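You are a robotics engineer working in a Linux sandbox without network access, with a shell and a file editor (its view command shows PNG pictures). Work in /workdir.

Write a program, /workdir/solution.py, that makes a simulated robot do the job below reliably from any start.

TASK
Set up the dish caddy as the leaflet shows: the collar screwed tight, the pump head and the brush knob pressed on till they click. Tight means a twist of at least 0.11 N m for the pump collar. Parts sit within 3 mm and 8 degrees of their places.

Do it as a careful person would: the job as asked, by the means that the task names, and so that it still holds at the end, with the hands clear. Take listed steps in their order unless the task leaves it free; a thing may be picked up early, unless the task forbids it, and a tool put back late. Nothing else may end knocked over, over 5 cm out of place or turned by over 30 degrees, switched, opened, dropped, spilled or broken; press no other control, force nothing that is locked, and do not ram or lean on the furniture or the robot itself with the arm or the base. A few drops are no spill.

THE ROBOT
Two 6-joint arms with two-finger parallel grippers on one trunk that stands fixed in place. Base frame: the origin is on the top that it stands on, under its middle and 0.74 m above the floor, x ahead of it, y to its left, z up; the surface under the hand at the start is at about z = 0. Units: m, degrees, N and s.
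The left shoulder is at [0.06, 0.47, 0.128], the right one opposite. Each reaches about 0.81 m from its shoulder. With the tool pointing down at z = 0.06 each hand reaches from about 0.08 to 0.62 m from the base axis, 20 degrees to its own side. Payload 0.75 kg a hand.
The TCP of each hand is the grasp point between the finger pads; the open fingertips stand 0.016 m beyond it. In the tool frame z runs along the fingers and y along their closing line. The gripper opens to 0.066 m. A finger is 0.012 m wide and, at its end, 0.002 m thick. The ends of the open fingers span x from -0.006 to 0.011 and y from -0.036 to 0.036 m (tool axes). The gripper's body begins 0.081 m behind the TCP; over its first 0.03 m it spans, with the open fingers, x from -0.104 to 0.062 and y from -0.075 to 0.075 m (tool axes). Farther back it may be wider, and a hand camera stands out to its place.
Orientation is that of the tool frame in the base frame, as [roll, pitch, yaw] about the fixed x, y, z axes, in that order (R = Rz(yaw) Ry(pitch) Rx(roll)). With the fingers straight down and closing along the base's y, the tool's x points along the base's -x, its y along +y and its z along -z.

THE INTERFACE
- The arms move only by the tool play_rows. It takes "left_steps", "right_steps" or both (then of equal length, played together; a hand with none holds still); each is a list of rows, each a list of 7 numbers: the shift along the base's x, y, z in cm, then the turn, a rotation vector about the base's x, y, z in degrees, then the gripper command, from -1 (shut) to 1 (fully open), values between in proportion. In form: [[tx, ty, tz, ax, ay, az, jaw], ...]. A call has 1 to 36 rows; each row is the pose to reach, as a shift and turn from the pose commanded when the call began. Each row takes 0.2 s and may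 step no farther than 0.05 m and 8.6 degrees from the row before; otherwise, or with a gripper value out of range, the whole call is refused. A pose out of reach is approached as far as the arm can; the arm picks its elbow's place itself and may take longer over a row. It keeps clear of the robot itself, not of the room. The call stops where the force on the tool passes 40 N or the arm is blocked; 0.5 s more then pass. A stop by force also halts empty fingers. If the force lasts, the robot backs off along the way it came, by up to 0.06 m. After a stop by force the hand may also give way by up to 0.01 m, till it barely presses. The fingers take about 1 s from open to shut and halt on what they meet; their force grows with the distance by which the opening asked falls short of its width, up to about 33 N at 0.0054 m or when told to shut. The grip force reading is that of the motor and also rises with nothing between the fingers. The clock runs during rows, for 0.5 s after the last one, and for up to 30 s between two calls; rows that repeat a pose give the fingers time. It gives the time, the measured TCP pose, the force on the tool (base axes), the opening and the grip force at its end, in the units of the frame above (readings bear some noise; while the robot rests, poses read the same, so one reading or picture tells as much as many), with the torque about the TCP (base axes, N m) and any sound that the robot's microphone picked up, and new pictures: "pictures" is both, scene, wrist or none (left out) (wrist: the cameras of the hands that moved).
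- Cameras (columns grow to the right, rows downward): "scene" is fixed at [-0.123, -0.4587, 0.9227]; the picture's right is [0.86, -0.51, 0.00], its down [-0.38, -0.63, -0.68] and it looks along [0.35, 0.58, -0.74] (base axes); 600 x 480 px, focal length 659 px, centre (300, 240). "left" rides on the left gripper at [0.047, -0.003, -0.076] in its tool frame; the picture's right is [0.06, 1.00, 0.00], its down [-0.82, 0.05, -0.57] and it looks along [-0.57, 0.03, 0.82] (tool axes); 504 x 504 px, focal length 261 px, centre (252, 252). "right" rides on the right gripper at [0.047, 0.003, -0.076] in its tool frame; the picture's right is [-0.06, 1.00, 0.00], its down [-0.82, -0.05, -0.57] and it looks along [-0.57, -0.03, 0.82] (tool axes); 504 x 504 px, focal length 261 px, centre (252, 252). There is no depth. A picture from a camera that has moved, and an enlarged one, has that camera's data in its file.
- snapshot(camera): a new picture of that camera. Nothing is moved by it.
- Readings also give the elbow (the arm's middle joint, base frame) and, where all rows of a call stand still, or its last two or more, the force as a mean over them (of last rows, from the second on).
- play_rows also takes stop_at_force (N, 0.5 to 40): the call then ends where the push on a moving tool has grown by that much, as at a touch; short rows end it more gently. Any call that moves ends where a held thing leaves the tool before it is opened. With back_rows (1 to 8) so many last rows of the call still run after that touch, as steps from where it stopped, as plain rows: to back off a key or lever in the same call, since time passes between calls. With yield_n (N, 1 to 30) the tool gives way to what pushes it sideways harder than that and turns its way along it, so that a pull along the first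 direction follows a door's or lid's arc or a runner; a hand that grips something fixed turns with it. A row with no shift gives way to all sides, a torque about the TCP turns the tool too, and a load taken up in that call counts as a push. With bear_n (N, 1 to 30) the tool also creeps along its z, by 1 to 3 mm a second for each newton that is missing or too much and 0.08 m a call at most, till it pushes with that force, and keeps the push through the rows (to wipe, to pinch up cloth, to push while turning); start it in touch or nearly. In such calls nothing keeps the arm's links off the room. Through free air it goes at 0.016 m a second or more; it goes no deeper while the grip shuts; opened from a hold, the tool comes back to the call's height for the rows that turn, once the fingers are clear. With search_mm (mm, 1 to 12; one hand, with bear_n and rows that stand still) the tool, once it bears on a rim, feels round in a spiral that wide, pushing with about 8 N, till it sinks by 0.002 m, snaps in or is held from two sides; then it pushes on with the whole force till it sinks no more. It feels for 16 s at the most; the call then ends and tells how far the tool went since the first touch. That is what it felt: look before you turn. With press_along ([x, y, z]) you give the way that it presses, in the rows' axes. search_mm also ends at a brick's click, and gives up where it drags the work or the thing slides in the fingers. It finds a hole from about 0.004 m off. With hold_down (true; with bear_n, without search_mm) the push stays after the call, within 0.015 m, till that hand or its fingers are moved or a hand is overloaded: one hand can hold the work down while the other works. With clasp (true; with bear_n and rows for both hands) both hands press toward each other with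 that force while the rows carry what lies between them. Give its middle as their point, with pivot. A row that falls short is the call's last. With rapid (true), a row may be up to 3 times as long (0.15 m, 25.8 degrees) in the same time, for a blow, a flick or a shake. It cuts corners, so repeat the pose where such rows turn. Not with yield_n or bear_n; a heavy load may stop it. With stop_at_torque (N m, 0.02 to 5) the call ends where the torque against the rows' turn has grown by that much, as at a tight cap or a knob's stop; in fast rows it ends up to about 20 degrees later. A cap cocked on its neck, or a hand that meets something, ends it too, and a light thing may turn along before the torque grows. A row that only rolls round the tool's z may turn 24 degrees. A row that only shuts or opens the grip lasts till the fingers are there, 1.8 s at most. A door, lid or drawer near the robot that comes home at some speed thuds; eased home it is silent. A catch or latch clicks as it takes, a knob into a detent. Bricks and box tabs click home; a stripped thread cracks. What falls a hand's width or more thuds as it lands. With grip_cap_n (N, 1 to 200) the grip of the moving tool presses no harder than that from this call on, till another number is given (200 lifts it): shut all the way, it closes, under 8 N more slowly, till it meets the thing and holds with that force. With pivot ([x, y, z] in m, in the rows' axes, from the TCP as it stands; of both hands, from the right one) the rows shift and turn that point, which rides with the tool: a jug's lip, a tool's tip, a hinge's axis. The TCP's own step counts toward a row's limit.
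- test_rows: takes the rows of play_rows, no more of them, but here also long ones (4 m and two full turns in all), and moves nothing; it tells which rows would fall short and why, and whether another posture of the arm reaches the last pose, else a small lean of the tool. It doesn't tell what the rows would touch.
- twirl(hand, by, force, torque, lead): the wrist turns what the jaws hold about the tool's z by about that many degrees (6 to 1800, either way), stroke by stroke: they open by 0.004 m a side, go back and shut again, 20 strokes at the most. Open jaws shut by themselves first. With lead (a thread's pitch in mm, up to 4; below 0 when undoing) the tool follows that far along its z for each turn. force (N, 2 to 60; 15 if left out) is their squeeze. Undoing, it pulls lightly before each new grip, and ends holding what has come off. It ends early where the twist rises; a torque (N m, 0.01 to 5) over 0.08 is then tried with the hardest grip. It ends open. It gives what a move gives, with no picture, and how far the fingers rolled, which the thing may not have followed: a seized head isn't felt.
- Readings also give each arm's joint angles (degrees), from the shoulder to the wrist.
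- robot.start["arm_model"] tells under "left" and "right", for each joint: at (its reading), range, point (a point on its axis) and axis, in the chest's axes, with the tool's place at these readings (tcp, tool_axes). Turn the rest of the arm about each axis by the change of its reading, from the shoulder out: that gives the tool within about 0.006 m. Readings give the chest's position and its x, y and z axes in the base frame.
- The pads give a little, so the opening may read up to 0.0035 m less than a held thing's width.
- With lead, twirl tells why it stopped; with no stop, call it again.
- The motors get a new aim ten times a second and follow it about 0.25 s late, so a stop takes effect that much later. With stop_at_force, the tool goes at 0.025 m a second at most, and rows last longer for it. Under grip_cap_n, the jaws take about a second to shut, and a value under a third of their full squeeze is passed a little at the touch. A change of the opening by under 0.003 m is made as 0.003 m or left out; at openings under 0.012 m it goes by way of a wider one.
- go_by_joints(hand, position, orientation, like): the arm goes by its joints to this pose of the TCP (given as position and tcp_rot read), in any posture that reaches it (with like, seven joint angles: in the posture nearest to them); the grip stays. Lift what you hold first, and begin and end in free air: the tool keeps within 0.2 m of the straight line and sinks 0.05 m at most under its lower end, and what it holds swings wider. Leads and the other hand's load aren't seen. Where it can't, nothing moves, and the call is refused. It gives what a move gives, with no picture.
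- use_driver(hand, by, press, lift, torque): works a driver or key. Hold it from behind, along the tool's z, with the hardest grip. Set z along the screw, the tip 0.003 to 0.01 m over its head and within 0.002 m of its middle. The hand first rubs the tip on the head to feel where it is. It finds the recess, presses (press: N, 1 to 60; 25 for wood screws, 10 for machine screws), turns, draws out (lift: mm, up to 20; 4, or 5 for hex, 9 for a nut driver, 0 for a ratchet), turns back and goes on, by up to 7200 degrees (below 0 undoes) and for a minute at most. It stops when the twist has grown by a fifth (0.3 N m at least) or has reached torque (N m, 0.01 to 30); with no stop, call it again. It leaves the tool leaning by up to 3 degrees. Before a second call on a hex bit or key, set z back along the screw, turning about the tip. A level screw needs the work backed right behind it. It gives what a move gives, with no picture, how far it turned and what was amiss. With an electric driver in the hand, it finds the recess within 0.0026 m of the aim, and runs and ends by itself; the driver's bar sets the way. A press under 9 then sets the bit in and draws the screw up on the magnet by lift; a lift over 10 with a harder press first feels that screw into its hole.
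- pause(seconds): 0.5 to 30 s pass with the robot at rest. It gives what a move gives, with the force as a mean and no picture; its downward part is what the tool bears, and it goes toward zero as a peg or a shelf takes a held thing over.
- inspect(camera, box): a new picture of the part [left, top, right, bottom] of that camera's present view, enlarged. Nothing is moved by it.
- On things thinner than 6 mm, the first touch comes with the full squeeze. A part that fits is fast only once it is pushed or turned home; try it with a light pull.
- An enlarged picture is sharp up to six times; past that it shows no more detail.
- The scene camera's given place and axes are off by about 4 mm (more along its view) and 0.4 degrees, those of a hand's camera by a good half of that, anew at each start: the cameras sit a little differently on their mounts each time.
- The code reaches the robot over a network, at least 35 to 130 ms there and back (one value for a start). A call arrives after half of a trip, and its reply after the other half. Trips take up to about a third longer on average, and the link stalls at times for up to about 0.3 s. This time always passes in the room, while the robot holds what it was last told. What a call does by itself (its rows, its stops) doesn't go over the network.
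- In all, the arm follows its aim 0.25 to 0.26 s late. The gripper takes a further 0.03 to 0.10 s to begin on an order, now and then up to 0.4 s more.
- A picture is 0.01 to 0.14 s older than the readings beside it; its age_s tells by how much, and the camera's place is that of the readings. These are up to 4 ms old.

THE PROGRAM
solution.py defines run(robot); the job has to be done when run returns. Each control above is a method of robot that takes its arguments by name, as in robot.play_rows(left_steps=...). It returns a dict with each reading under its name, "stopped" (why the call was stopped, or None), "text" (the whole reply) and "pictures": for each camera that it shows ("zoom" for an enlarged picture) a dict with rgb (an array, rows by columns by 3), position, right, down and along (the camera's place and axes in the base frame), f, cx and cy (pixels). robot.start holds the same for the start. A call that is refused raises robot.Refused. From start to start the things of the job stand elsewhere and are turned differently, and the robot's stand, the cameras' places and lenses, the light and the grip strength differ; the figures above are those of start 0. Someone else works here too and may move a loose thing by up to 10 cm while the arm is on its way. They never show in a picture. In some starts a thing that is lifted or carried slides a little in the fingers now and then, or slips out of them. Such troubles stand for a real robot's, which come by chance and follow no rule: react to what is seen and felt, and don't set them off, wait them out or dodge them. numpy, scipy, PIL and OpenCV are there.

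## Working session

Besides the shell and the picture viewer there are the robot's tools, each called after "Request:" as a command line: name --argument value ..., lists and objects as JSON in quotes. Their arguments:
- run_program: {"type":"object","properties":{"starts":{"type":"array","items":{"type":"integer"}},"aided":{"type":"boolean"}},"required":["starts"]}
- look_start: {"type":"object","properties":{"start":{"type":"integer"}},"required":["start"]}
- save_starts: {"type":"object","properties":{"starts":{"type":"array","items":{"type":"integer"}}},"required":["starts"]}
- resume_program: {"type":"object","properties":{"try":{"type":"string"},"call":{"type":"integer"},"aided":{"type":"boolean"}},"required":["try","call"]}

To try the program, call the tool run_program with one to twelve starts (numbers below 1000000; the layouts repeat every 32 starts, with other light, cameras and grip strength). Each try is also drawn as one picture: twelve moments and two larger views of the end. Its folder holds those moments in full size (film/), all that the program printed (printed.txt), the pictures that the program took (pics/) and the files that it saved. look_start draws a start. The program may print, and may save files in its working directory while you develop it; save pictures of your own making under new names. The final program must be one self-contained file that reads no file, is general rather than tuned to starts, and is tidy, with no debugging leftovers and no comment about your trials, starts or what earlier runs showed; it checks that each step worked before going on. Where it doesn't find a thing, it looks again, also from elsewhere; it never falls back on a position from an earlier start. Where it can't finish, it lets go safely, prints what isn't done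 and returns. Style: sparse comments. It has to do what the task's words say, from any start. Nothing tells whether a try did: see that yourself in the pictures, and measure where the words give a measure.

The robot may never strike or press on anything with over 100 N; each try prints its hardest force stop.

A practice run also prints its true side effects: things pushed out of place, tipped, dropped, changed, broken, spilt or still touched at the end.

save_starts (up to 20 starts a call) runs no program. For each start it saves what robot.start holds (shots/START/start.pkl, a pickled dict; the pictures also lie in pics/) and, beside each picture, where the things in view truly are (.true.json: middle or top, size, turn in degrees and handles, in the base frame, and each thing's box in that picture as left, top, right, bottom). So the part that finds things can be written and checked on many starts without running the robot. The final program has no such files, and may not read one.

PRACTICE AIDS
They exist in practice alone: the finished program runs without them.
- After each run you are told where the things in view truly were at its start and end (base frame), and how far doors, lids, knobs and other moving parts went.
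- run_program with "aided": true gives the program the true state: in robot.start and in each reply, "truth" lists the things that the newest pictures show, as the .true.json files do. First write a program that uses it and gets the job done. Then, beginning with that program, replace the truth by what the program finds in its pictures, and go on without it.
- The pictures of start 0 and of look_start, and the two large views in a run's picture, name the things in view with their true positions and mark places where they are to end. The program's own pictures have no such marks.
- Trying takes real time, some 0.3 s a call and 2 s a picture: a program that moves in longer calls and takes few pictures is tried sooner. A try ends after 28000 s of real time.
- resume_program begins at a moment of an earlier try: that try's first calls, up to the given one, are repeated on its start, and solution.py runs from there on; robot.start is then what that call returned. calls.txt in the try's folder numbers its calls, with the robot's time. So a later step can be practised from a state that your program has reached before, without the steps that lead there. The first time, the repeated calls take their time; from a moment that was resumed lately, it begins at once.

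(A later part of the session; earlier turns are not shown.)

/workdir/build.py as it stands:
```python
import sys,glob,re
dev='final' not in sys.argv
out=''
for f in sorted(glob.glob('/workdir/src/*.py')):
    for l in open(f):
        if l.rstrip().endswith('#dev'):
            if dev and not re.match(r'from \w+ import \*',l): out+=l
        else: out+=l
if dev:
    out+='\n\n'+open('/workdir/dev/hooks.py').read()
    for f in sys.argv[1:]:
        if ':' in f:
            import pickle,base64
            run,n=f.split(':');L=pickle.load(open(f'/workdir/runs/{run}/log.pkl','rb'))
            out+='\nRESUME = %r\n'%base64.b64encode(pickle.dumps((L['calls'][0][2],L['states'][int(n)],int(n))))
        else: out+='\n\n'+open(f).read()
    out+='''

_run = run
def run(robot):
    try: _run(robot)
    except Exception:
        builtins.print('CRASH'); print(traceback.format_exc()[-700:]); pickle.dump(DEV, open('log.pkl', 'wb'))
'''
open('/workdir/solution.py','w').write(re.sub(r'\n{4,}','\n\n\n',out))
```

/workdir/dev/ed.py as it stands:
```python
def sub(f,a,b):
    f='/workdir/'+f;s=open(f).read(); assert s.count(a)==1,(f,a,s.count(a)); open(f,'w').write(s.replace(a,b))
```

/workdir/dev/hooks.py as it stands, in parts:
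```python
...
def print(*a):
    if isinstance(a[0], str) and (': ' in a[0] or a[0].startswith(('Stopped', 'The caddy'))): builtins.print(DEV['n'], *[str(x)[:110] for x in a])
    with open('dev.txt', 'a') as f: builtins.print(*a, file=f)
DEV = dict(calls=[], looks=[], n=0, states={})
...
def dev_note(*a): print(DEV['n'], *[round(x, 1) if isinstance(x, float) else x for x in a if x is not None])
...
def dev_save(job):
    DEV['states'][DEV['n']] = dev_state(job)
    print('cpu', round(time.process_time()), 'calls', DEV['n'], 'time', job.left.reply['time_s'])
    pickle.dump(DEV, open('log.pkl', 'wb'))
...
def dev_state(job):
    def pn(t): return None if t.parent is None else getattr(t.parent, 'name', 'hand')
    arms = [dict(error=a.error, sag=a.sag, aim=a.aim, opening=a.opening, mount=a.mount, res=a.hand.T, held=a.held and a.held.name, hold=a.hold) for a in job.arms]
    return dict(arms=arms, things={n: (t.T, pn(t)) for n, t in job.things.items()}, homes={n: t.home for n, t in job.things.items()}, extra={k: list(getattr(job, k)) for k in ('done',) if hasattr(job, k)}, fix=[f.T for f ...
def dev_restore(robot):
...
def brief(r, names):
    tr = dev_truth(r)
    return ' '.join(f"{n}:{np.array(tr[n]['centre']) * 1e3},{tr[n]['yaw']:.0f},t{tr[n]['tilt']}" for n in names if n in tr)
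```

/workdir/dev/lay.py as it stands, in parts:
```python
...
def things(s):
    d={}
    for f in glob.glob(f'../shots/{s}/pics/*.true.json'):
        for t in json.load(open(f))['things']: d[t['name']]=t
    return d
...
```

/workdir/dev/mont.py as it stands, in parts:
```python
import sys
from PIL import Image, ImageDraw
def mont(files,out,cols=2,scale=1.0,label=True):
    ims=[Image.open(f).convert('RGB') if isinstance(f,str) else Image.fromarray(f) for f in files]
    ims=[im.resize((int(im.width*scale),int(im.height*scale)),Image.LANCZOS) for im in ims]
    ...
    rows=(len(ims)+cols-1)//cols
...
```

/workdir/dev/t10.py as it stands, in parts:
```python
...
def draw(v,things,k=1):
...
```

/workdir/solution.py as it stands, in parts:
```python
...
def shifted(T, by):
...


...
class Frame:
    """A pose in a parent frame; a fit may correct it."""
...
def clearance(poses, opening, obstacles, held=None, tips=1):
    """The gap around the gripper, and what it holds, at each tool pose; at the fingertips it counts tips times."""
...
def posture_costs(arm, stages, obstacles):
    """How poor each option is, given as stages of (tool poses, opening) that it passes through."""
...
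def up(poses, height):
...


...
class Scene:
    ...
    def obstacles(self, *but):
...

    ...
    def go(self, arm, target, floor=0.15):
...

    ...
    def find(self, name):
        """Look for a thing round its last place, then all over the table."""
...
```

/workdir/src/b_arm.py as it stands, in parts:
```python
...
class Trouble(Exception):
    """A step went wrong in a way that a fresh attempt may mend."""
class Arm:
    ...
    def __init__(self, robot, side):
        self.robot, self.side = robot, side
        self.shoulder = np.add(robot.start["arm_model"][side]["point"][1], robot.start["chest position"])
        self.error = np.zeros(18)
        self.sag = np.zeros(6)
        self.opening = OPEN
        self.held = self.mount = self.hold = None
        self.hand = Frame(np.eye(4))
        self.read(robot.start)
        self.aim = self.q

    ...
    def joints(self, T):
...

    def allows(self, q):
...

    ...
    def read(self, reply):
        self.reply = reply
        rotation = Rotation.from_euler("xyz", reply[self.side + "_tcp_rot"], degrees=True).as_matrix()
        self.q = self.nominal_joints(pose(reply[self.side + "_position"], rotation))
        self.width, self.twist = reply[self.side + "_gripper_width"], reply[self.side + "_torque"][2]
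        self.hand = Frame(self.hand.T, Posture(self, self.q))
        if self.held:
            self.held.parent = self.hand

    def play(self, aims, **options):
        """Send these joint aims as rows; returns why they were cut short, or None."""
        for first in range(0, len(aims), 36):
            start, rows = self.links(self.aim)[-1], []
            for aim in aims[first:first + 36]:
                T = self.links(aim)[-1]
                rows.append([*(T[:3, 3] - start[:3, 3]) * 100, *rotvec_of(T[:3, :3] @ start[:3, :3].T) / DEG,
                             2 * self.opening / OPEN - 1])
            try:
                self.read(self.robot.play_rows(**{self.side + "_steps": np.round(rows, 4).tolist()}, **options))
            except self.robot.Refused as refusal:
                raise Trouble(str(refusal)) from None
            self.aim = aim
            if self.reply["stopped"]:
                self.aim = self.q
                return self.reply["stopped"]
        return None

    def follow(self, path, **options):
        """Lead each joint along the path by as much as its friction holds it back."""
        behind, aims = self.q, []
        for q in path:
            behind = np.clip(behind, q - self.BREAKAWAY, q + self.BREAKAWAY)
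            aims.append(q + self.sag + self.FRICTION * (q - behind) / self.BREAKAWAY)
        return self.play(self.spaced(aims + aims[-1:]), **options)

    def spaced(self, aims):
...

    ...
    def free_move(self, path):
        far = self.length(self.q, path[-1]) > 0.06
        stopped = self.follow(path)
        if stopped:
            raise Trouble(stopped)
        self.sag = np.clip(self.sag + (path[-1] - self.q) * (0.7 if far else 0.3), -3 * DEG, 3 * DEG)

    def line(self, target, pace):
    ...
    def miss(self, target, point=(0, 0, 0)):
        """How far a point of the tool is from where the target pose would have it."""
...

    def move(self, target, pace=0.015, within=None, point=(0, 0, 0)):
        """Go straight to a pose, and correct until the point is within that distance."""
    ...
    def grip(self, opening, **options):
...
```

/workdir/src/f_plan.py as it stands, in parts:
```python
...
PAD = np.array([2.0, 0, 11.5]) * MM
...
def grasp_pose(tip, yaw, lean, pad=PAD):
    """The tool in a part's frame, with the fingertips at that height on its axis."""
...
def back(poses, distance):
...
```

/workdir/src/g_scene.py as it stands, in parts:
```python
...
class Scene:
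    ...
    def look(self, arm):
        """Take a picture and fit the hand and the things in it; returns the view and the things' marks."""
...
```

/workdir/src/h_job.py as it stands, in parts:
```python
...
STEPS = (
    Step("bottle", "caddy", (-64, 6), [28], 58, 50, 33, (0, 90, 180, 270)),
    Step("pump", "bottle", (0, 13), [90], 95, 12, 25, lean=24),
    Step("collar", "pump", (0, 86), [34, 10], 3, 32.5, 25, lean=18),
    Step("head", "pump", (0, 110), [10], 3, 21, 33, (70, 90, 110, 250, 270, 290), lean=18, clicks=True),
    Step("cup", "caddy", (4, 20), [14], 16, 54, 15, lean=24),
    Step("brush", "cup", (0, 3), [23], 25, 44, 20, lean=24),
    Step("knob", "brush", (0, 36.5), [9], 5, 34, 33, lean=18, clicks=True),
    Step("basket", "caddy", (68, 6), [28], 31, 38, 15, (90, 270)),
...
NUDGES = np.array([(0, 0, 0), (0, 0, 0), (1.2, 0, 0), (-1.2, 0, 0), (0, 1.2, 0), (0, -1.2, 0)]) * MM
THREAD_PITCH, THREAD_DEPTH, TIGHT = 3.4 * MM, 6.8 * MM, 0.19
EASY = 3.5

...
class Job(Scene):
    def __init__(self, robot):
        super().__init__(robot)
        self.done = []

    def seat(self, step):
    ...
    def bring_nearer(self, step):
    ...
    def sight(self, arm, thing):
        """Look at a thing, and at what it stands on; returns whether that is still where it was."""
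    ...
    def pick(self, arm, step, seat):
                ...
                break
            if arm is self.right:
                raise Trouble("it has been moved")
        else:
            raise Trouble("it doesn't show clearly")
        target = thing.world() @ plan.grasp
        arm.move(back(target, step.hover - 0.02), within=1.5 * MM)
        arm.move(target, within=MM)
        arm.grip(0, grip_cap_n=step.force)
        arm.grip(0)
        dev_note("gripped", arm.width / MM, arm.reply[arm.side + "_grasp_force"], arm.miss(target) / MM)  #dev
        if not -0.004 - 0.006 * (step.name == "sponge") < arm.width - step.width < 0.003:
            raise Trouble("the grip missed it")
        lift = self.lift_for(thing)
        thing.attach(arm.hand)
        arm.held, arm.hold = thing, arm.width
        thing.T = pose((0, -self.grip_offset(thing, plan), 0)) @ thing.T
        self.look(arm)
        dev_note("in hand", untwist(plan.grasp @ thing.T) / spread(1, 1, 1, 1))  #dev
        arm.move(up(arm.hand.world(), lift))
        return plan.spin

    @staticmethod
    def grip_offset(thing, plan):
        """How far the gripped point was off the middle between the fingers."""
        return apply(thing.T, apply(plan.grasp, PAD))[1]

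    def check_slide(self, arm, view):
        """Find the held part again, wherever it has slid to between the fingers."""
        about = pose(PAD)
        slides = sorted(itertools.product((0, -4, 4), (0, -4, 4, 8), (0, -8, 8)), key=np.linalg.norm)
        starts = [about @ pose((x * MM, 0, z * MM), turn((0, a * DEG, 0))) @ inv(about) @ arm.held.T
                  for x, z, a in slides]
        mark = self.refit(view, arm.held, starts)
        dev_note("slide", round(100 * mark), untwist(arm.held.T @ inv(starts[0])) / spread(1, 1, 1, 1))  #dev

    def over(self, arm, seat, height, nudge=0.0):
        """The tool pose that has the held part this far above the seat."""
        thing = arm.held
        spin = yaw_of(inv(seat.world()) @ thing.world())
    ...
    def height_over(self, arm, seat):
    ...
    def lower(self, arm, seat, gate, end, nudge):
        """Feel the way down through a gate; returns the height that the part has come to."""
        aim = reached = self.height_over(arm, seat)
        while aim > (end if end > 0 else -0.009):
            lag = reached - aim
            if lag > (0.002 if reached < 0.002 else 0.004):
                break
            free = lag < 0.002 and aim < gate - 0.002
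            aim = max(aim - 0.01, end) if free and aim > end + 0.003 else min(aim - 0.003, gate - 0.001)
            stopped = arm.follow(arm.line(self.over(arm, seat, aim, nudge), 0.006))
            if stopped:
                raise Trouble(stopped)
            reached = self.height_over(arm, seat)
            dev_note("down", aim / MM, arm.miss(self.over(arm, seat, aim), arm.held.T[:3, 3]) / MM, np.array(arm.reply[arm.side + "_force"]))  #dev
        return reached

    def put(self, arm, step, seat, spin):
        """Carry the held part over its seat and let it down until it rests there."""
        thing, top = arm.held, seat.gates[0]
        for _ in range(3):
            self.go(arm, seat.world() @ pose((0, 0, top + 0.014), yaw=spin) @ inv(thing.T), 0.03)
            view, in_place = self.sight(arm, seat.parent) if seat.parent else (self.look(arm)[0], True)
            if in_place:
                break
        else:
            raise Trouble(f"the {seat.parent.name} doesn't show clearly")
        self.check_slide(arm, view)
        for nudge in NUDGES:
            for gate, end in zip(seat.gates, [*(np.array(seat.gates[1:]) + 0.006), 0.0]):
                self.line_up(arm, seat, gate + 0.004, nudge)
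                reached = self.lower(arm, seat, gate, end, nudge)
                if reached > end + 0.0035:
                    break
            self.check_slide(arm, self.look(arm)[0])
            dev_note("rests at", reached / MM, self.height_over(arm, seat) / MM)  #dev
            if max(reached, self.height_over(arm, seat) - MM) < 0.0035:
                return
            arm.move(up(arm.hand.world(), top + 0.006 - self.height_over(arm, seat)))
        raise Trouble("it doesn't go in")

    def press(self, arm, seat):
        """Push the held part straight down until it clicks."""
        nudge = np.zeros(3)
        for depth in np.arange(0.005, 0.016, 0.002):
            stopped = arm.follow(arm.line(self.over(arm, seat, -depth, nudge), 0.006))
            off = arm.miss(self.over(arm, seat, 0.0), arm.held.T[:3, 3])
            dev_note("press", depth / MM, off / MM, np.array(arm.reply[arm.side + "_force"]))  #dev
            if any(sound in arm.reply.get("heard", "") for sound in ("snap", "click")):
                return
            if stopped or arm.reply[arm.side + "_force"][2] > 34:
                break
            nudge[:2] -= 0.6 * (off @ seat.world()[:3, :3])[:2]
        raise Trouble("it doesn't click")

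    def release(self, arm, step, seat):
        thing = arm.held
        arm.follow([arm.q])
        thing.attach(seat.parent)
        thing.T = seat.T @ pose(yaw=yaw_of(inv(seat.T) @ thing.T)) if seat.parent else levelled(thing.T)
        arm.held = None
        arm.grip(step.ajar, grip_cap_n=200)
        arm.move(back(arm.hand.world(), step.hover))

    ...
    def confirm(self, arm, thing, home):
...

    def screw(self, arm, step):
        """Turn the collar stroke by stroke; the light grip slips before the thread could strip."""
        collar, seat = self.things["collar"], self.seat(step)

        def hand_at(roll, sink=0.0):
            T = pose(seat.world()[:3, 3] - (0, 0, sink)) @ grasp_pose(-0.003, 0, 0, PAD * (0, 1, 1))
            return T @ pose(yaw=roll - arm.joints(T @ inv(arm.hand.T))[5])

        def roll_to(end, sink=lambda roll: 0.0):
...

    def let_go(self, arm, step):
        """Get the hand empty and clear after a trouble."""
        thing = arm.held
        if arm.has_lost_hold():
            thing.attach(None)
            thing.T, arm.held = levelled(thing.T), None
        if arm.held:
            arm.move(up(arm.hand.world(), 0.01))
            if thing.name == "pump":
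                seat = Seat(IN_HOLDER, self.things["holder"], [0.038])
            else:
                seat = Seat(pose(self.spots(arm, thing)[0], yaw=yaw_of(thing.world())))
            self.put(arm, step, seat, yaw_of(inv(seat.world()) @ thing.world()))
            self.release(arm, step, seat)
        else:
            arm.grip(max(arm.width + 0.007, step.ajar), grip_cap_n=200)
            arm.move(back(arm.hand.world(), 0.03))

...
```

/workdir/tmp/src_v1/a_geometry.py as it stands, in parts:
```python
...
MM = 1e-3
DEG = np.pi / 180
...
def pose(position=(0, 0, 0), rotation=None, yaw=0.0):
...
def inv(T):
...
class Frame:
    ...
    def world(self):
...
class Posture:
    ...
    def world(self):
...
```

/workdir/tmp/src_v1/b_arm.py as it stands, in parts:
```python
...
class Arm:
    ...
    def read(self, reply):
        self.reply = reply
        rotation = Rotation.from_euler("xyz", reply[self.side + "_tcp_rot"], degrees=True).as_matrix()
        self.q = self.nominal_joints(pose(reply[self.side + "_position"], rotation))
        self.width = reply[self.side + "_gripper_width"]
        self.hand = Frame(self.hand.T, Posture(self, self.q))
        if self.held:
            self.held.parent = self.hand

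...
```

```bash
cd /workdir && for s in 108 128; do grep -E " turn | tight" runs/013_start$s/dev.txt | awk '/turn/{printf "%s:%s ", $3,$4; next} {print}'; done; cat > dev/x_col.py <<'EOF'
def run(robot):
    job = dev_restore(robot); arm = job.left; step = STEPS[2]; seat = job.seat(step)
    def at(roll, sink=0.0):
        T = pose(seat.world()[:3, 3] - (0, 0, sink)) @ grasp_pose(-0.004, 0, 0, PAD * (0, 1, 1))
        return T @ pose(yaw=roll - arm.joints(T @ inv(arm.hand.T))[5])
    a = -156; arm.move(at(a * DEG), within=.6 * MM)
    arm.grip(0, grip_cap_n=25); arm.grip(0); print('width', arm.width, arm.reply['left_grasp_force']); hi = 0
    while a < 100 and hi < 7:
        d = 24 if a < -90 else 3
        path = [arm.joints(at((a + d * s) * DEG, .0015 + (a + 156) / 106 * MM) @ inv(arm.hand.T)) for s in np.linspace(0, 1, d // 6 + 2)[1:]]
        a += d; arm.follow(path, pictures='wrist'); r = arm.reply; tz = [arm.twist]
        if tz[0] > .13:
            for _ in range(3): arm.play([arm.aim]); tz.append(arm.twist)
        print(DEV['n'], a + 156 + 624, 'lag %.2f Fz %.0f' % ((path[-1][5] - arm.q[5]) / DEG, r['left_force'][2]), tz, arm.miss(at(a * DEG, 0)) / MM, r.get('heard', ''), brief(r, ['collar', 'caddy', 'bottle']))
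        hi += tz[0] > .17
    arm.grip(.045, grip_cap_n=200)
    arm.move(back(arm.hand.world(), .05)); job.look(arm); print(brief(arm.reply, ['collar', 'bottle', 'pump', 'caddy']))
    dev_save(job)
EOF
python3 build.py 013_start100:159 dev/x_col.py
```

```text
24:7 48:1 72:9 96:2 120:1 144:4 168:4 192:2 216:7 240:6 264:9 288:5 312:3 336:6 360:7 384:8 408:2 432:3 456:1 480:1 504:2 528:7 552:8 576:6 600:1 624:10 648:5 672:7 696:7 720:13 744:4 768:14 792:27 178 tight? 25
24:4 48:6 72:10 96:9 120:7 144:2 168:4 192:5 216:6 240:3 264:7 288:5 312:11 336:9 360:10 384:10 408:7 432:6 456:2 480:1 504:2 528:3 552:2 576:7 600:7 624:7 648:4 672:7 696:5 720:6 744:23 174 tight? 24
```

Request:
resume_program --try "013_start100" --call 159 --aided true

```text
start 100: the program ran to its end; ended at 362 s after 46 calls; force stops 0; side effects: none; picture: runs/014_start100/film.png
truly, at the start (base frame, m): stoneware caddy middle [0.195, 0.225, 0.017], turned 2.0 degrees; amber soap bottle middle [0.344, 0.139, 0.052], turned 91.0 degrees; soap pump middle [0.213, 0.392, 0.068], turned -102.0 degrees; drip cup middle [0.447, 0.358, 0.013], turned -101.0 degrees; pot brush middle [0.135, 0.051, 0.023], turned 52.0 degrees; sponge basket middle [0.443, 0.063, 0.023], turned 99.0 degrees; dry orange sponge middle [0.308, -0.042, 0.036], turned -74.0 degrees; pump collar middle [0.231, 0.087, 0.008], turned -78.0 degrees; pump head middle [0.338, 0.242, 0.009], turned 59.0 degrees; brush knob middle [0.219, 0.031, 0.014], turned -17.0 degrees; burr ring middle [0.405, -0.365, 0.012], turned -90.0 degrees; shaft bridge middle [0.325, -0.37, 0.008], turned -90.0 degrees; mill crank middle [0.255, -0.377, 0.019], turned -90.0 degrees; mill case middle [0.365, -0.24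, 0.037], turned -90.0 degrees; wooden pump holder middle [0.213, 0.391, 0.023], turned -102.0 degrees; coffee mill leaflet middle [0.614, -0.24, 0.133], turned -90.0 degrees
truly, at the end (base frame, m): stoneware caddy middle [0.195, 0.224, 0.017], turned 2.0 degrees; amber soap bottle middle [0.131, 0.222, 0.058], turned 92.0 degrees; soap pump middle [0.131, 0.222, 0.079], turned -150.0 degrees; drip cup middle [0.447, 0.358, 0.013], turned -101.0 degrees; pot brush middle [0.135, 0.051, 0.023], turned 52.0 degrees; sponge basket middle [0.443, 0.063, 0.023], turned 99.0 degrees; dry orange sponge middle [0.308, -0.042, 0.036], turned -74.0 degrees; pump collar middle [0.131, 0.222, 0.106], turned -103.0 degrees; pump head middle [0.338, 0.242, 0.009], turned 59.0 degrees; brush knob middle [0.219, 0.031, 0.014], turned -17.0 degrees; wooden pump holder middle [0.213, 0.392, 0.023], turned -103.0 degrees; mill crank middle [0.255, -0.377, 0.019], turned -90.0 degrees; shaft bridge middle [0.325, -0.37, 0.008], turned -90.0 degrees; burr ring middle [0.405, -0.365, 0.012], turned -90.0 degrees; mill case middle [0.365, -0.24, 0.037], turned -90.0 degrees; grounds drawer middle [0.245, -0.242, 0.018], turned 0.0 degrees
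```

```bash
cd /workdir && cut -c1-190 runs/014_start100/dev.txt | sed 's/  */ /g'
```

```text
width 0.0318 22.6
163 648 lag 0.44 Fz 16 [0.1] [-0.1 0.1 0.2] collar:[132. 222. 107.],-16,t0 caddy:[195. 225. 17.],2,t0 bottle:[132. 223. 57.],91,t0
164 672 lag -0.05 Fz 16 [0.03] [-0. -0.1 -0.1] collar:[132. 222. 107.],-42,t0 caddy:[195. 225. 17.],2,t0 bottle:[132. 222. 57.],92,t0
165 696 lag 0.41 Fz 12 [0.1] [-0. -0.1 -0.3] collar:[132. 222. 107.],-65,t0 caddy:[195. 225. 17.],2,t0 bottle:[132. 222. 57.],92,t0
166 699 lag -0.00 Fz 9 [0.04] [ 0.1 -0.2 -0.3] collar:[132. 222. 107.],-69,t0 caddy:[195. 225. 17.],2,t0 bottle:[132. 222. 57.],92,t0
167 702 lag 0.50 Fz 10 [0.08] [-0.1 -0.6 -0.5] collar:[132. 222. 107.],-71,t0 caddy:[195. 225. 17.],2,t0 bottle:[132. 222. 57.],92,t0
168 705 lag 0.42 Fz 10 [0.06] [-0. -0.6 -0.5] collar:[132. 222. 107.],-74,t0 caddy:[195. 225. 17.],2,t0 bottle:[132. 222. 57.],92,t0
169 708 lag 0.17 Fz 15 [0.02] [ 0.1 -0.5 -0.6] collar:[132. 222. 107.],-77,t0 caddy:[195. 225. 17.],2,t0 bottle:[132. 222. 57.],92,t0
170 711 lag 0.29 Fz 11 [0.08] [-0.2 -0.7 -0.6] collar:[132. 222. 106.],-81,t0 caddy:[195. 225. 17.],2,t0 bottle:[132. 222. 57.],92,t0
171 714 lag 0.52 Fz 10 [0.05] [-0.1 -0.7 -0.6] collar:[132. 222. 106.],-84,t0 caddy:[195. 225. 17.],2,t0 bottle:[132. 222. 57.],92,t0
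172 717 lag 0.29 Fz 14 [0.04] [-0. -0.6 -0.6] collar:[132. 222. 106.],-87,t0 caddy:[195. 225. 17.],2,t0 bottle:[132. 222. 57.],92,t0
173 720 lag -0.08 Fz 10 [0.01] [ 0.2 -0.6 -0.6] collar:[132. 222. 106.],-90,t0 caddy:[195. 225. 17.],2,t0 bottle:[132. 222. 58.],92,t0
174 723 lag -0.22 Fz 10 [0.09] [ 0.2 -0.6 -0.6] collar:[132. 222. 106.],-93,t0 caddy:[195. 225. 17.],2,t0 bottle:[132. 222. 58.],92,t0
178 726 lag -0.10 Fz 13 [0.24, 0.18, 0.19, 0.17] [ 0.1 -0.7 -0.7] collar:[132. 222. 106.],-95,t0 caddy:[195. 225. 17.],2,t0 bottle:[132. 222. 58.],92,t0
182 729 lag 0.36 Fz 11 [0.34, 0.24, 0.14, 0.16] [ 0. -0.7 -0.7] collar:[132. 222. 106.],-98,t0 caddy:[195. 225. 17.],2,t0 bottle:[132. 222. 57.],92,t0
186 732 lag 0.23 Fz 9 [0.41, 0.29, 0.24, 0.2] [ 0.3 -0.6 -0.7] collar:[132. 222. 106.],-100,t0 caddy:[195. 225. 17.],2,t0 bottle:[132. 222. 58.],91,t0
190 735 lag 0.73 Fz 11 [0.46, 0.38, 0.35, 0.29] [-0.4 -0.6 -0.8] collar:[132. 222. 107.],-101,t0 caddy:[195. 225. 17.],2,t0 bottle:[132. 222. 58.],91,t0
194 738 lag 0.61 Fz 12 [0.49, 0.45, 0.38, 0.37] [-0.5 -0.3 -0.8] collar:[132. 222. 107.],-102,t1 caddy:[195. 224. 17.],2,t0 bottle:[132. 222. 58.],91,t1
198 741 lag 0.17 Fz 12 [0.42, 0.38, 0.33, 0.27] [-0.5 0.1 -0.6] collar:[132. 221. 107.],-103,t1 caddy:[195. 224. 17.],2,t0 bottle:[132. 222. 58.],91,t1
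202 744 lag 0.61 Fz 11 [0.34, 0.3, 0.3, 0.32] [-0.5 0.1 -0.5] collar:[133. 221. 107.],-104,t1 caddy:[195. 224. 17.],2,t0 bottle:[132. 222. 58.],91,t1
205 look caddy:0.73 collar:0.67 pump:0.72 bottle:0.81 [ 0. 0. -0.2 -0. 0.1 -0. ] 
collar:[131. 222. 106.],-103,t0 bottle:[131. 222. 58.],92,t0 pump:[131. 222. 79.],-150,t0 caddy:[195. 224. 17.],2,t0
cpu 1 calls 205 time 361.9
```

```bash
cd /workdir/dev
python3 - <<'EOF'
from ed import sub
f='src/b_arm.py'
sub(f,'''        self.hand = Frame(np.eye(4))
        self.read''','''        self.clicked = False
        self.hand = Frame(np.eye(4))
        self.read''')
sub(f,'''        self.width, self.twist = reply[self.side + "_gripper_width"], reply[self.side + "_torque"][2]
''','''        self.width = reply[self.side + "_gripper_width"]
        self.push, self.twist = reply[self.side + "_force"][2], reply[self.side + "_torque"][2]
        self.clicked |= any(sound in str(reply.get("heard")) for sound in ("snap", "click"))
''')
sub(f,'''        """Send these joint aims as rows; returns why they were cut short, or None."""''','''        """Send these joint aims as rows."""''')
sub(f,'''                return self.reply["stopped"]
        return None
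''','''                raise Trouble(self.reply["stopped"])
''')
sub(f,"        return self.play(self.spaced(","        self.play(self.spaced(")
sub(f,'''        stopped = self.follow(path)
        if stopped:
            raise Trouble(stopped)
''','''        self.follow(path)
''')
f='src/h_job.py'
s=open('../'+f).read()
a=s.index('    def press(self');b=s.index('    def release(')
s=s[:a]+'''    def press(self, arm, target, deepest):
        """Push straight down past a pose until the part under the hand clicks."""
        nudge = np.zeros(3)
        for depth in np.arange(0.004, deepest, 0.002):
            if arm.clicked or arm.push > 32:
                break
            arm.follow(arm.line(shifted(target, nudge - (0, 0, depth)), 0.006))
            nudge[:2] -= 0.6 * arm.miss(target)[:2]
            dev_note("press", depth / MM, arm.miss(target) / MM, np.array(arm.reply[arm.side + "_force"]))  #dev

    def press_on_top(self, arm, thing):
        """Press a part home with the shut fingertips."""
        grasps = np.array([grasp_pose(thing.shape.height, yaw * DEG, 0) for yaw in range(0, 360, 30)])
        poses = thing.world() @ grasps
        cost = posture_costs(arm, [(poses, 0.0), (up(poses, 0.03), 0.0)], self.obstacles(thing))
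        arm.opening = 0.03
        self.go(arm, up(poses[cost.argmin()], 0.03), 0.03)
        if not self.sight(arm, thing)[1]:
            raise Trouble("the caddy has been moved")
        target = thing.world() @ grasps[cost.argmin()]
        arm.grip(0.002, grip_cap_n=200)
        arm.move(up(target, 0.005), within=0.8 * MM)
        arm.clicked = False
        self.press(arm, target, 0.018)
        arm.move(up(target, 0.04))
        arm.grip(0.03)

'''+s[b:]
a=s.index('    def screw(self');b=s.index('    def let_go(')
s=s[:a]+'''    def wrench(self, arm, roll, sink=0.0):
        """The tool pose that grips the collar with the wrist rolled to that angle."""
        place = (self.things["pump"].world() @ STEPS[2].seat)[:3, 3]
        T = pose(place - (0, 0, sink)) @ grasp_pose(-0.004, 0, 0, PAD * (0, 1, 1))
        return T @ pose(yaw=roll - arm.joints(T @ inv(arm.hand.T))[5])

    def roll(self, arm, end, sink=0.0):
        rolls = np.linspace(arm.q[5], end, int(abs(end - arm.q[5]) / (6 * DEG)) + 2)[1:]
        arm.follow([arm.joints(self.wrench(arm, roll, sink) @ inv(arm.hand.T)) for roll in rolls])

    def sweep(self, arm, opening):
        """The longest run of wrist angles that is free round the collar."""
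        rolls = np.arange(-156, 157, 12) * DEG
        poses = np.array([self.wrench(arm, roll) for roll in rolls])
        clear = clearance(poses, opening, self.obstacles(self.things["collar"], self.things["pump"])) > 0.003
        runs, _ = ndimage.label(clear & arm.allows(arm.joints(poses)))
        rolls = rolls[runs == np.bincount(runs, runs > 0).argmax()]
        if len(rolls) < 4 or not runs.any():
            raise Trouble("there is no room to turn it")
        return rolls[0], rolls[-1]

    def stroke(self, arm, first, last):
        """Turn the gripped collar on, in small steps near the thread's end; returns whether it is tight."""
        roll, firm = first, 0
        while roll < last or firm:
            by = 3 * DEG if firm else 6 * DEG if self.turned > THREAD - 75 * DEG else 24 * DEG
            roll, self.turned = roll + by, self.turned + by
            self.roll(arm, roll, MM + PITCH * (roll - first) / (2 * np.pi))
            dev_note("turn", round(self.turned / DEG), round(100 * arm.twist), arm.push, arm.miss(self.wrench(arm, roll)) / MM)  #dev
            firm = firm + 1 if arm.twist > FIRM else 0
            if arm.twist > TIGHT or firm > 3:
                return True
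        return False

    def screw(self, arm, step):
        collar, opening = self.things["collar"], step.width + 0.012
        first, last = self.sweep(arm, opening)
        arm.opening = opening
        self.go(arm, back(self.wrench(arm, first), 0.05), 0.03)
        while self.turned < 2 * THREAD:
            if not self.sight(arm, collar)[1]:
                raise Trouble("the caddy has been moved")
            arm.move(self.wrench(arm, first), within=0.6 * MM)
            self.close(arm, step)
            tight = self.stroke(arm, first, last - 12 * DEG)
            arm.grip(opening, grip_cap_n=200)
            collar.T = collar.home = up(step.seat, -PITCH * min(self.turned, THREAD) / (2 * np.pi))
            if tight:
                arm.move(back(arm.hand.world(), 0.05))
                return self.confirm(arm, collar, up(step.seat, -PITCH * THREAD / (2 * np.pi)))
            self.roll(arm, first)
        raise Trouble("it doesn't come tight")

    def do(self, step):
        arm = self.left
        if step.name not in self.things:
            self.find("holder" if step.name == "pump" else step.name)
        thing = self.things[step.name]
        if thing.home is None or thing.parent is not self.things[step.base]:
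            self.bring_nearer(step)
            seat = self.seat(step)
            self.put(arm, step, seat, self.pick(arm, step, seat))
            if step.clicks:
                self.press(arm, self.over(arm, seat, 0.0), 0.011)
            self.release(arm, step, seat)
            self.confirm(arm, thing, thing.T)
        if step.name == "collar":
            self.screw(arm, step)
        if step.clicks and not arm.clicked:
            self.press_on_top(arm, thing)
            self.confirm(arm, thing, thing.home)
            if not arm.clicked:
                raise Trouble("it doesn't click")

'''+s[b:]
open('../'+f,'w').write(s)
sub(f,'''THREAD_PITCH, THREAD_DEPTH, TIGHT = 3.4 * MM, 6.8 * MM, 0.19
''','''PITCH, THREAD = 3.3 * MM, 730 * DEG
FIRM, TIGHT = 0.17, 0.27  # readings in N m, which include the wrist's own friction
''')
sub(f,'''        self.done = []
''','''        self.done, self.turned = [], 0.0
''')
sub(f,'''        arm.grip(0, grip_cap_n=step.force)
        arm.grip(0)
        dev_note("gripped", arm.width / MM, arm.reply[arm.side + "_grasp_force"], arm.miss(target) / MM)  #dev
        if not -0.004 - 0.006 * (step.name == "sponge") < arm.width - step.width < 0.003:
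            raise Trouble("the grip missed it")
''','''        self.close(arm, step)
''')
sub(f,'''    @staticmethod
    def grip_offset''','''    @staticmethod
    def close(arm, step):
        arm.grip(0, grip_cap_n=step.force)
        arm.grip(0)
        dev_note("gripped", arm.width / MM, arm.reply[arm.side + "_grasp_force"])  #dev
        if not -0.004 - 0.006 * (step.name == "sponge") < arm.width - step.width < 0.003:
            raise Trouble("the grip missed it")

    @staticmethod
    def grip_offset''')
sub(f,'''            stopped = arm.follow(arm.line(self.over(arm, seat, aim, nudge), 0.006))
            if stopped:
                raise Trouble(stopped)
''','''            arm.follow(arm.line(self.over(arm, seat, aim, nudge), 0.006))
''')
sub(f,'''        while aim > (end if end > 0 else -0.009):''','''        while aim > (end if end > 0 else -0.009) and not arm.clicked:''')
sub(f,'''        self.check_slide(arm, view)
        for nudge''','''        self.check_slide(arm, view)
        arm.clicked = False
        for nudge''')
sub(f,'''            if max(reached, self.height_over(arm, seat) - MM) < 0.0035:''','''            if arm.clicked or max(reached, self.height_over(arm, seat) - MM) < 0.0035:''')
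sub(f,'''(0, 110), [10], 3, 21, 33''','''(0, 110.5), [10], 3, 21, 60''')
sub(f,'''[9], 5, 34, 33''','''[9], 5, 34, 60''')
sub('dev/hooks.py',"extra={k: list(getattr(job, k)) for k in ('done',) if hasattr(job, k)}","extra=dict(done=list(job.done), turned=job.turned)")
EOF
cd .. && python3 build.py && python3 -c "import ast;ast.parse(open('solution.py').read())"
```

```text
(no output)
```

Request:
run_program --starts '[100,108,128]' --aided true

```text
start 100: the program ran to its end; ended at 640 s after 356 calls; force stops 0; side effects: none; picture: runs/015_start100/film.png
truly, at the start (base frame, m): stoneware caddy middle [0.195, 0.225, 0.017], turned 2.0 degrees; amber soap bottle middle [0.344, 0.139, 0.052], turned 91.0 degrees; soap pump middle [0.213, 0.392, 0.068], turned -102.0 degrees; drip cup middle [0.447, 0.358, 0.013], turned -101.0 degrees; pot brush middle [0.135, 0.051, 0.023], turned 52.0 degrees; sponge basket middle [0.443, 0.063, 0.023], turned 99.0 degrees; dry orange sponge middle [0.308, -0.042, 0.036], turned -74.0 degrees; pump collar middle [0.231, 0.087, 0.008], turned -78.0 degrees; pump head middle [0.338, 0.242, 0.009], turned 59.0 degrees; brush knob middle [0.219, 0.031, 0.014], turned -17.0 degrees; burr ring middle [0.405, -0.365, 0.012], turned -90.0 degrees; shaft bridge middle [0.325, -0.37, 0.008], turned -90.0 degrees; mill crank middle [0.255, -0.377, 0.019], turned -90.0 degrees; mill case middle [0.365, -0.24, 0.037], turned -90.0 degrees; wooden pump holder middle [0.213, 0.391, 0.023], turned -102.0 degrees; coffee mill leaflet middle [0.614, -0.24, 0.133], turned -90.0 degrees
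truly, at the end (base frame, m): stoneware caddy middle [0.195, 0.225, 0.017], turned 2.0 degrees; amber soap bottle middle [0.131, 0.222, 0.058], turned 92.0 degrees; drip cup middle [0.199, 0.224, 0.033], turned -41.0 degrees; pot brush middle [0.199, 0.222, 0.046], turned 92.0 degrees; sponge basket middle [0.262, 0.227, 0.029], turned -179.0 degrees; dry orange sponge middle [0.263, 0.228, 0.045], turned -1.0 degrees; pump collar middle [0.131, 0.222, 0.106], turned -99.0 degrees; pump head middle [0.132, 0.21, 0.139], turned 3.0 degrees; brush knob middle [0.199, 0.222, 0.073], turned -144.0 degrees; mill crank middle [0.255, -0.377, 0.019], turned -90.0 degrees; shaft bridge middle [0.325, -0.37, 0.008], turned -90.0 degrees; wooden pump holder middle [0.214, 0.391, 0.023], turned -103.0 degrees; burr ring middle [0.405, -0.365, 0.012], turned -90.0 degrees; mill case middle [0.365, -0.24, 0.037], turned -90.0 degrees; coarse strainer middle [0.3, 0.72, 0.019], turned -90.0 degrees; grounds drawer middle [0.245, -0.242, 0.018], turned 0.0 degrees
356 The caddy is set up.

start 108: the program ran to its end; ended at 526 s after 292 calls; force stops 0; side effects: none; picture: runs/015_start108/film.png
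truly, at the start (base frame, m): stoneware caddy middle [0.339, 0.142, 0.017], turned 8.0 degrees; amber soap bottle middle [0.374, 0.302, 0.052], turned 114.0 degrees; soap pump middle [0.235, 0.376, 0.068], turned -100.0 degrees; drip cup middle [0.38, 0.411, 0.013], turned 60.0 degrees; pot brush middle [0.139, 0.194, 0.023], turned -112.0 degrees; sponge basket middle [0.316, 0.021, 0.023], turned 177.0 degrees; dry orange sponge middle [0.365, -0.078, 0.036], turned 108.0 degrees; pump collar middle [0.289, 0.25, 0.008], turned 105.0 degrees; pump head middle [0.139, 0.327, 0.009], turned -95.0 degrees; brush knob middle [0.172, -0.052, 0.014], turned 145.0 degrees; burr ring middle [0.355, -0.415, 0.012], turned -90.0 degrees; shaft bridge middle [0.275, -0.42, 0.008], turned -90.0 degrees; mill case middle [0.315, -0.29, 0.037], turned -90.0 degrees; mill crank middle [0.205, -0.427, 0.019], turned -90.0 degrees; coffee mill leaflet middle [0.564, -0.29, 0.133], turned -90.0 degrees; wooden pump holder middle [0.235, 0.376, 0.023], turned -100.0 degrees
truly, at the end (base frame, m): stoneware caddy middle [0.34, 0.141, 0.017], turned 8.0 degrees; amber soap bottle middle [0.328, 0.138, 0.063], turned 95.0 degrees; soap pump middle [0.349, 0.141, 0.058], turned -72.0 degrees; drip cup middle [0.38, 0.411, 0.013], turned 60.0 degrees; pot brush middle [0.139, 0.194, 0.023], turned -112.0 degrees; sponge basket middle [0.316, 0.021, 0.023], turned 177.0 degrees; dry orange sponge middle [0.365, -0.078, 0.036], turned 108.0 degrees; pump collar middle [0.376, 0.144, 0.051], turned 94.0 degrees; pump head middle [0.407, 0.136, 0.042], turned 152.0 degrees; brush knob middle [0.172, -0.052, 0.014], turned 145.0 degrees; burr ring middle [0.355, -0.415, 0.012],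 turned -90.0 degrees; shaft bridge middle [0.275, -0.42, 0.008], turned -90.0 degrees; mill crank middle [0.205, -0.427, 0.019], turned -90.0 degrees; wooden pump holder middle [0.236, 0.374, 0.023], turned -100.0 degrees; mill case middle [0.315, -0.29, 0.037], turned -90.0 degrees; coarse strainer middle [0.25, 0.67, 0.019], turned -90.0 degrees
249 head: it doesn't sit right
259 head: the grip missed it
268 head: the grip missed it
277 head: the grip missed it
288 head: the grip missed it
291 Stopped: the head could not be fitted
292 Not done: head, cup, brush, knob, basket, sponge

start 128: the program ran to its end; ended at 1229 s after 753 calls; force stops 0; side effects: caddy sponge is still touched; caddy basket is still touched; picture: runs/015_start128/film.png
truly, at the start (base frame, m): stoneware caddy middle [0.341, 0.173, 0.017], turned -99.0 degrees; amber soap bottle middle [0.367, 0.381, 0.052], turned -152.0 degrees; soap pump middle [0.241, 0.318, 0.068], turned -87.0 degrees; drip cup middle [0.45, 0.041, 0.013], turned -90.0 degrees; pot brush middle [0.19, 0.078, 0.023], turned 93.0 degrees; sponge basket middle [0.204, -0.063, 0.023], turned -106.0 degrees; dry orange sponge middle [0.359, 0.012, 0.036], turned -25.0 degrees; pump collar middle [0.449, 0.34, 0.008], turned -163.0 degrees; pump head middle [0.229, 0.159, 0.009], turned -87.0 degrees; brush knob middle [0.462, -0.088, 0.014], turned 104.0 degrees; burr ring middle [0.405, -0.415, 0.012], turned -90.0 degrees; shaft bridge middle [0.325, -0.42, 0.008], turned -90.0 degrees; mill case middle [0.365, -0.29, 0.037], turned -90.0 degrees; coffee mill leaflet middle [0.614, -0.29, 0.133], turned -90.0 degrees; wooden pump holder middle [0.241, 0.318, 0.023], turned -87.0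 degrees; burr shaft middle [0.415, -0.18, 0.052], turned -90.0 degrees
truly, at the end (base frame, m): stoneware caddy middle [0.343, 0.171, 0.017], turned -99.0 degrees; amber soap bottle middle [0.353, 0.234, 0.058], turned 172.0 degrees; soap pump middle [0.353, 0.234, 0.079], turned -83.0 degrees; drip cup middle [0.343, 0.166, 0.033], turned 32.0 degrees; pot brush middle [0.343, 0.165, 0.046], turned 108.0 degrees; sponge basket middle [0.335, 0.471, 0.274], turned -100.0 degrees; dry orange sponge middle [0.319, 0.474, 0.308], turned 90.0 degrees; pump collar middle [0.353, 0.234, 0.106], turned -116.0 degrees; pump head middle [0.341, 0.236, 0.138], turned -97.0 degrees; brush knob middle [0.343, 0.165, 0.073], turned -175.0 degrees; mill crank middle [0.255, -0.427, 0.019], turned -90.0 degrees; shaft bridge middle [0.325, -0.42, 0.008], turned -90.0 degrees; burr ring middle [0.405, -0.415, 0.012], turned -90.0 degrees; mill case middle [0.365, -0.29, 0.037], turned -90.0 degrees; wooden pump holder middle [0.242, 0.318, 0.023], turned -87.0 degrees; grounds drawer middle [0.245, -0.292, 0.018], turned 0.0 degrees
402 basket: it doesn't go in
490 basket: it doesn't go in
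540 sponge: the grip missed it
658 sponge: it doesn't sit right
671 sponge: the grip missed it
685 sponge: the grip missed it
748 sponge: it doesn't sit right
751 Stopped: the sponge could not be fitted
753 Not done: sponge
```

```bash
cd /workdir && cat > dev/lg.sh <<'EOF'
#!/bin/bash
# lg.sh RUN FROM TO
awk -v a=$2 -v b=$3 '{n=($1+0>0)?$1:n} n>=a && n<=b' /workdir/runs/$1/dev.txt | sed -E 's/  +/ /g; s/\[ /[/g; s/ \]/]/g; s/-0\.([] ])/0\1/g; s/([0-9])\.([] ])/\1\2/g; s/:0\./:/g' | awk '/ turn /{printf "%s:%s ", $3,$4; next} {print}' | cut -c1-${4:-150}
EOF
chmod +x dev/lg.sh; dev/lg.sh 015_start108 200 252; echo; dev/lg.sh 015_start128 325 402 | head -60
```

```text
202 look caddy:85 head:59 collar:70 pump:78 bottle:71 basket:90 [-0.1 0.1 -0.1 0 0 0] 
202 offer 14.0 [0.5 -0.2 1]
203 down 9.0 [-0.1 -0.7 0.9] [2.1 -1.5 7.5]
204 down 6.0 [-0.1 -0.5 2.1] [1.2 -0.7 9.7]
205 down 3.0 [-0.1 -0.4 3.1] [1.7 -3.2 12.5]
206 down 0.0 [0.2 -0.7 5.7] [0.2 -1.9 14.7]
207 look caddy:85 head:60 collar:76 bottle:72 basket:86 [0.1 0 0.1 0 0 0] 
207 slide 58 [0 0 0 0.3 0 0.1]
207 rests at 5.7 5.3
213 look caddy:83 head:55 collar:36 pump:45 bottle:60 basket:89 [0 0 0.2 0 -0.1 0] 
213 offer 14.0 [-0.2 -0.4 -0.3]
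214 down 9.0 [-0.1 0.9 -1.3] [0.7 -2.3 3.8]
215 down 6.0 [-0.6 -0.1 -0.1] [-3.2 7.6 1.5]
216 down 0.0 [-0.1 -1.2 4.7] [-3.5 5.5 7.6]
217 look caddy:84 head:66 collar:56 bottle:66 basket:84 [0 0 0.3 0 -0.1 0] 
217 slide 66 [0.2 0 -0.4 -0.1 0.5 0]
217 rests at 4.7 4.9
223 look caddy:82 head:62 collar:26 pump:48 bottle:56 basket:84 [0.1 0 0.3 0 -0.1 0] 
223 offer 14.0 [-1.3 -0.1 -0.6]
228 look caddy:84 head:63 collar:29 pump:56 bottle:57 basket:83 [0 0 0.4 -0.2 -0.3 0] 
228 offer 14.0 [-1.7 1 -0.3]
232 look caddy:78 head:59 collar:39 pump:56 bottle:52 basket:86 [0.1 -0.1 0.4 -0.2 -0.3 0] 
232 offer 14.0 [-2.2 1.4 -0.7]
236 look caddy:82 head:60 collar:29 pump:50 bottle:52 basket:86 [0 0 0.2 -0.2 -0.4 0] 
236 offer 14.0 [-0.8 -0.4 0.8]
237 down 9.0 [1.3 0.1 2] [6.6 -11.3 5.7]
238 down 6.0 [0.1 -0.8 1.7] [2.5 -5.3 14.3]
239 SOUND heard snap
239 down 0.0 [0.2 -0.5 2.6] [0.5 -4.7 12.1]
240 look caddy:81 head:58 collar:50 bottle:51 basket:87 [0 0 0.8 -0.4 -0.4 0] 
240 slide 58 [0 -0.1 -0.2 0 0.7 -0.3]
240 rests at 2.6 2.0
244 look caddy:69 head:16 collar:03 bottle:21 basket:67 [0 0 0.6 -0.2 -0.3 0] 
244 sits? head 20 [0 0 0 0 0 0]
246 look caddy:75 head:07 collar:12 brush:75 bottle:37 basket:77 [0 0 0.2 0.1 -0.1 0] 
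246 sits? head 11 [0 0 0 0 0 0]
249 look caddy:60 head:14 collar:09 brush:55 bottle:17 basket:73 [0.2 -0.1 0.2 -0.2 0 0] 
249 sits? head 11 [0 0 0 0 0 0]
head: it doesn't sit right
252 plan head [0.1 290 290 0]

325 gripped 37.2 16.0
326 look basket:75 [0 0 0 0 0 0] 
326 in hand [-0.3 -0.6 8.1 -0.3 0.8 0]
329 look caddy:80 sponge:97 knob:72 cup:68 brush:85 basket:85 [-0.1 0.1 -0.1 0.1 0 0] held err [-0.5 0 0.5] tilt 0.2/0
329 slide 85 [0 0 0 0 0 0]
333 look caddy:78 knob:62 cup:63 brush:84 basket:85 [0 0 -0.2 0.2 0 0] held err [-0.1 -0.3 0] tilt 0.1/0
333 offer 32.0 [-0.4 -0.3 0]
334 down 27.0 [0.1 -0.2 -0.6] [0.2 -0.5 3]
335 down 24.0 [0.1 -0.5 -0.8] [1.2 -1.8 4]
336 down 14.0 [-0.3 0.1 -0.7] [1 -1.5 3.4]
337 down 4.0 [-0.4 0.2 1.9] [-0.9 1.1 9.8]
338 down 0.0 [0.1 -0.4 5.8] [2.5 -2.4 17.1]
339 look caddy:80 cup:56 brush:82 basket:83 [0 0 -0.7 0 0 0] held err [-0.6 -0.2 1.4] tilt 0.5/1
339 slide 83 [0 0 0 0.1 0 0]
339 rests at 5.8 6.5
343 look caddy:77 sponge:99 knob:65 cup:68 brush:85 basket:87 [0 0.1 0 0.1 0 0] held err [-0.2 -0.2 0.8] tilt 0.1/0
343 offer 32.0 [0.4 -0.2 -0.2]
344 down 27.0 [0.1 -0.4 0.9] [0.2 -0.4 4.3]
345 down 24.0 [-0.1 0.4 -0.4] [-0.9 0.6 3.4]
346 down 14.0 [0 -0.2 0.4] [1.5 -1.3 4.2]
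347 down 4.0 [0.3 -0.1 1.6] [-0.9 1.1 8.6]
348 down 0.0 [0.5 -0.5 5.5] [0.9 -2.6 18.4]
349 look caddy:77 cup:55 brush:82 basket:82 [0 0 -0.7 -0.1 0 0] held err [-0.1 0.5 1.2] tilt 0.3/1
349 slide 81 [0 0 0 0.3 0 0]
349 rests at 5.5 6.3
355 look caddy:79 sponge:96 knob:58 cup:61 brush:81 basket:85 [-0.1 -0.1 0.1 0.2 0 0] held err [-0.4 0.2 -0.1] tilt 0.6/1
355 offer 32.0 [0.4 0.6 -1.1]
356 down 27.0 [0.1 -2.1 0.6] [0.3 -1.3 5.3]
357 down 24.0 [0.4 -0.8 0.7] [0.2 -2.3 4.7]
358 down 14.0 [-0.3 -0.5 -1] [-0.6 2.7 2.4]
359 down 4.0 [0.1 -0.7 1.7] [0.4 -1.2 8.9]
360 down 0.0 [0.2 -0.8 5.6] [0.7 -0.8 17.5]
361 look caddy:82 cup:54 brush:82 basket:82 [0 0 -0.6 0 0 0] held err [-0.4 0.6 1.4] tilt 0.5/1
361 slide 82 [0 0 0 0 0 0]
361 rests at 5.6 6.4
364 look caddy:70 knob:67 cup:68 brush:84 basket:84 [0 0 0 0.2 0 0] held err [0 0.1 0.6] tilt 0.2/0
364 offer 32.0 [-0.6 -0.1 -1.4]
365 down 27.0 [0.2 1.3 1] [-4.5 4.8 1.9]
366 down 24.0 [-0.5 0.9 0.5] [-0.9 1.3 3.5]
367 down 14.0 [-0.2 0.9 0.7] [0.4 -2.4 3.8]
368 down 4.0 [-0.2 0.5 1.4] [2.3 -3.6 4.2]
369 down 0.0 [-0.1 0.5 5.1] [-0.4 -1.7 14.3]
370 look caddy:75 cup:57 brush:81 basket:84 [0 0.1 -0.7 0 0 0] held err [-0.7 -0.1 0.9] tilt 0.2/0
370 slide 83 [0 0 0 0 0 0]
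370 rests at 5.1 5.9
376 look caddy:75 sponge:95 knob:65 cup:59 brush:82 basket:87 [0 0 0.2 0.1 0 0] held err [-0.3 0.4 0.4] tilt 0.2/0
376 offer 32.0 [1.1 -2.4 1.4]
379 look caddy:81 sponge:97 knob:71 cup:66 brush:83 basket:86 [0.1 0 -0.1 0.1 0 0] held err [-0.8 -0.1 0.4] tilt 0.1/0
379 offer 32.0 [0.5 0.1 0.4]
380 down 27.0 [0.2 -0.2 1.1] [0.5 -1.6 4.1]
381 down 24.0 [1 -0.8 2.9] [-3.2 0.4 7.6]
382 down 21.0 [-0.5 -0.5 3.1] [-0.3 -1.3 8.6]
383 down 18.0 [-0.8 -0.7 5.3] [-13.5 16.5 5.1]
384 look caddy:73 knob:62 cup:66 brush:85 basket:54 [0 0 -0.2 0.1 0 0] held err [0.5 0.3 1.1] tilt 1.5/4
384 slide 52 [-0.1 0 0.1 -0.1 0 0.1]
384 rests at 23.3 24.0
390 look caddy:68 knob:67 cup:64 brush:85 basket:51 [0 0 0.3 0.2 0 0] held err [1.1 0 0.1] tilt 0.8/3
390 offer 32.0 [1 -0.2 -0.9]
395 look caddy:70 knob:71 cup:68 brush:84 basket:50 [0 -0.1 -0.5 0.2 0 0] held err [1 -0.3 0.5] tilt 0.2/2
395 offer 32.0 [-0.2 0.6 -0.5]
```

```bash
cd /workdir/dev && ./lg.sh 015_start128 316 326; python3 draw.py 015_start108 202 207 213 228 240 244; cp ../tmp/m.png ../tmp/m1.png;  python3 draw.py 015_start128 320 326; python3 mont.py ../tmp/m2.png 1 1 ../tmp/m1.png ../tmp/m.png
```

```text
319 look caddy:90 sponge:81 knob:71 head:38 cup:77 collar:59 brush:70 bottle:67 [0 0 -0.1 0 -0.1 0] 
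319 sits? knob 80 [0.3 -0.3 2.7 -0.7 -0.2 -0.3]
319 plan basket [2.1 270 90 0]
321 look sponge:77 basket:83 [0 -0.1 0.5 0 -0.2 0] 
325 gripped 37.2 16.0
326 look basket:75 [0 0 0 0 0 0] 
326 in hand [-0.3 -0.6 8.1 -0.3 0.8 0]
```

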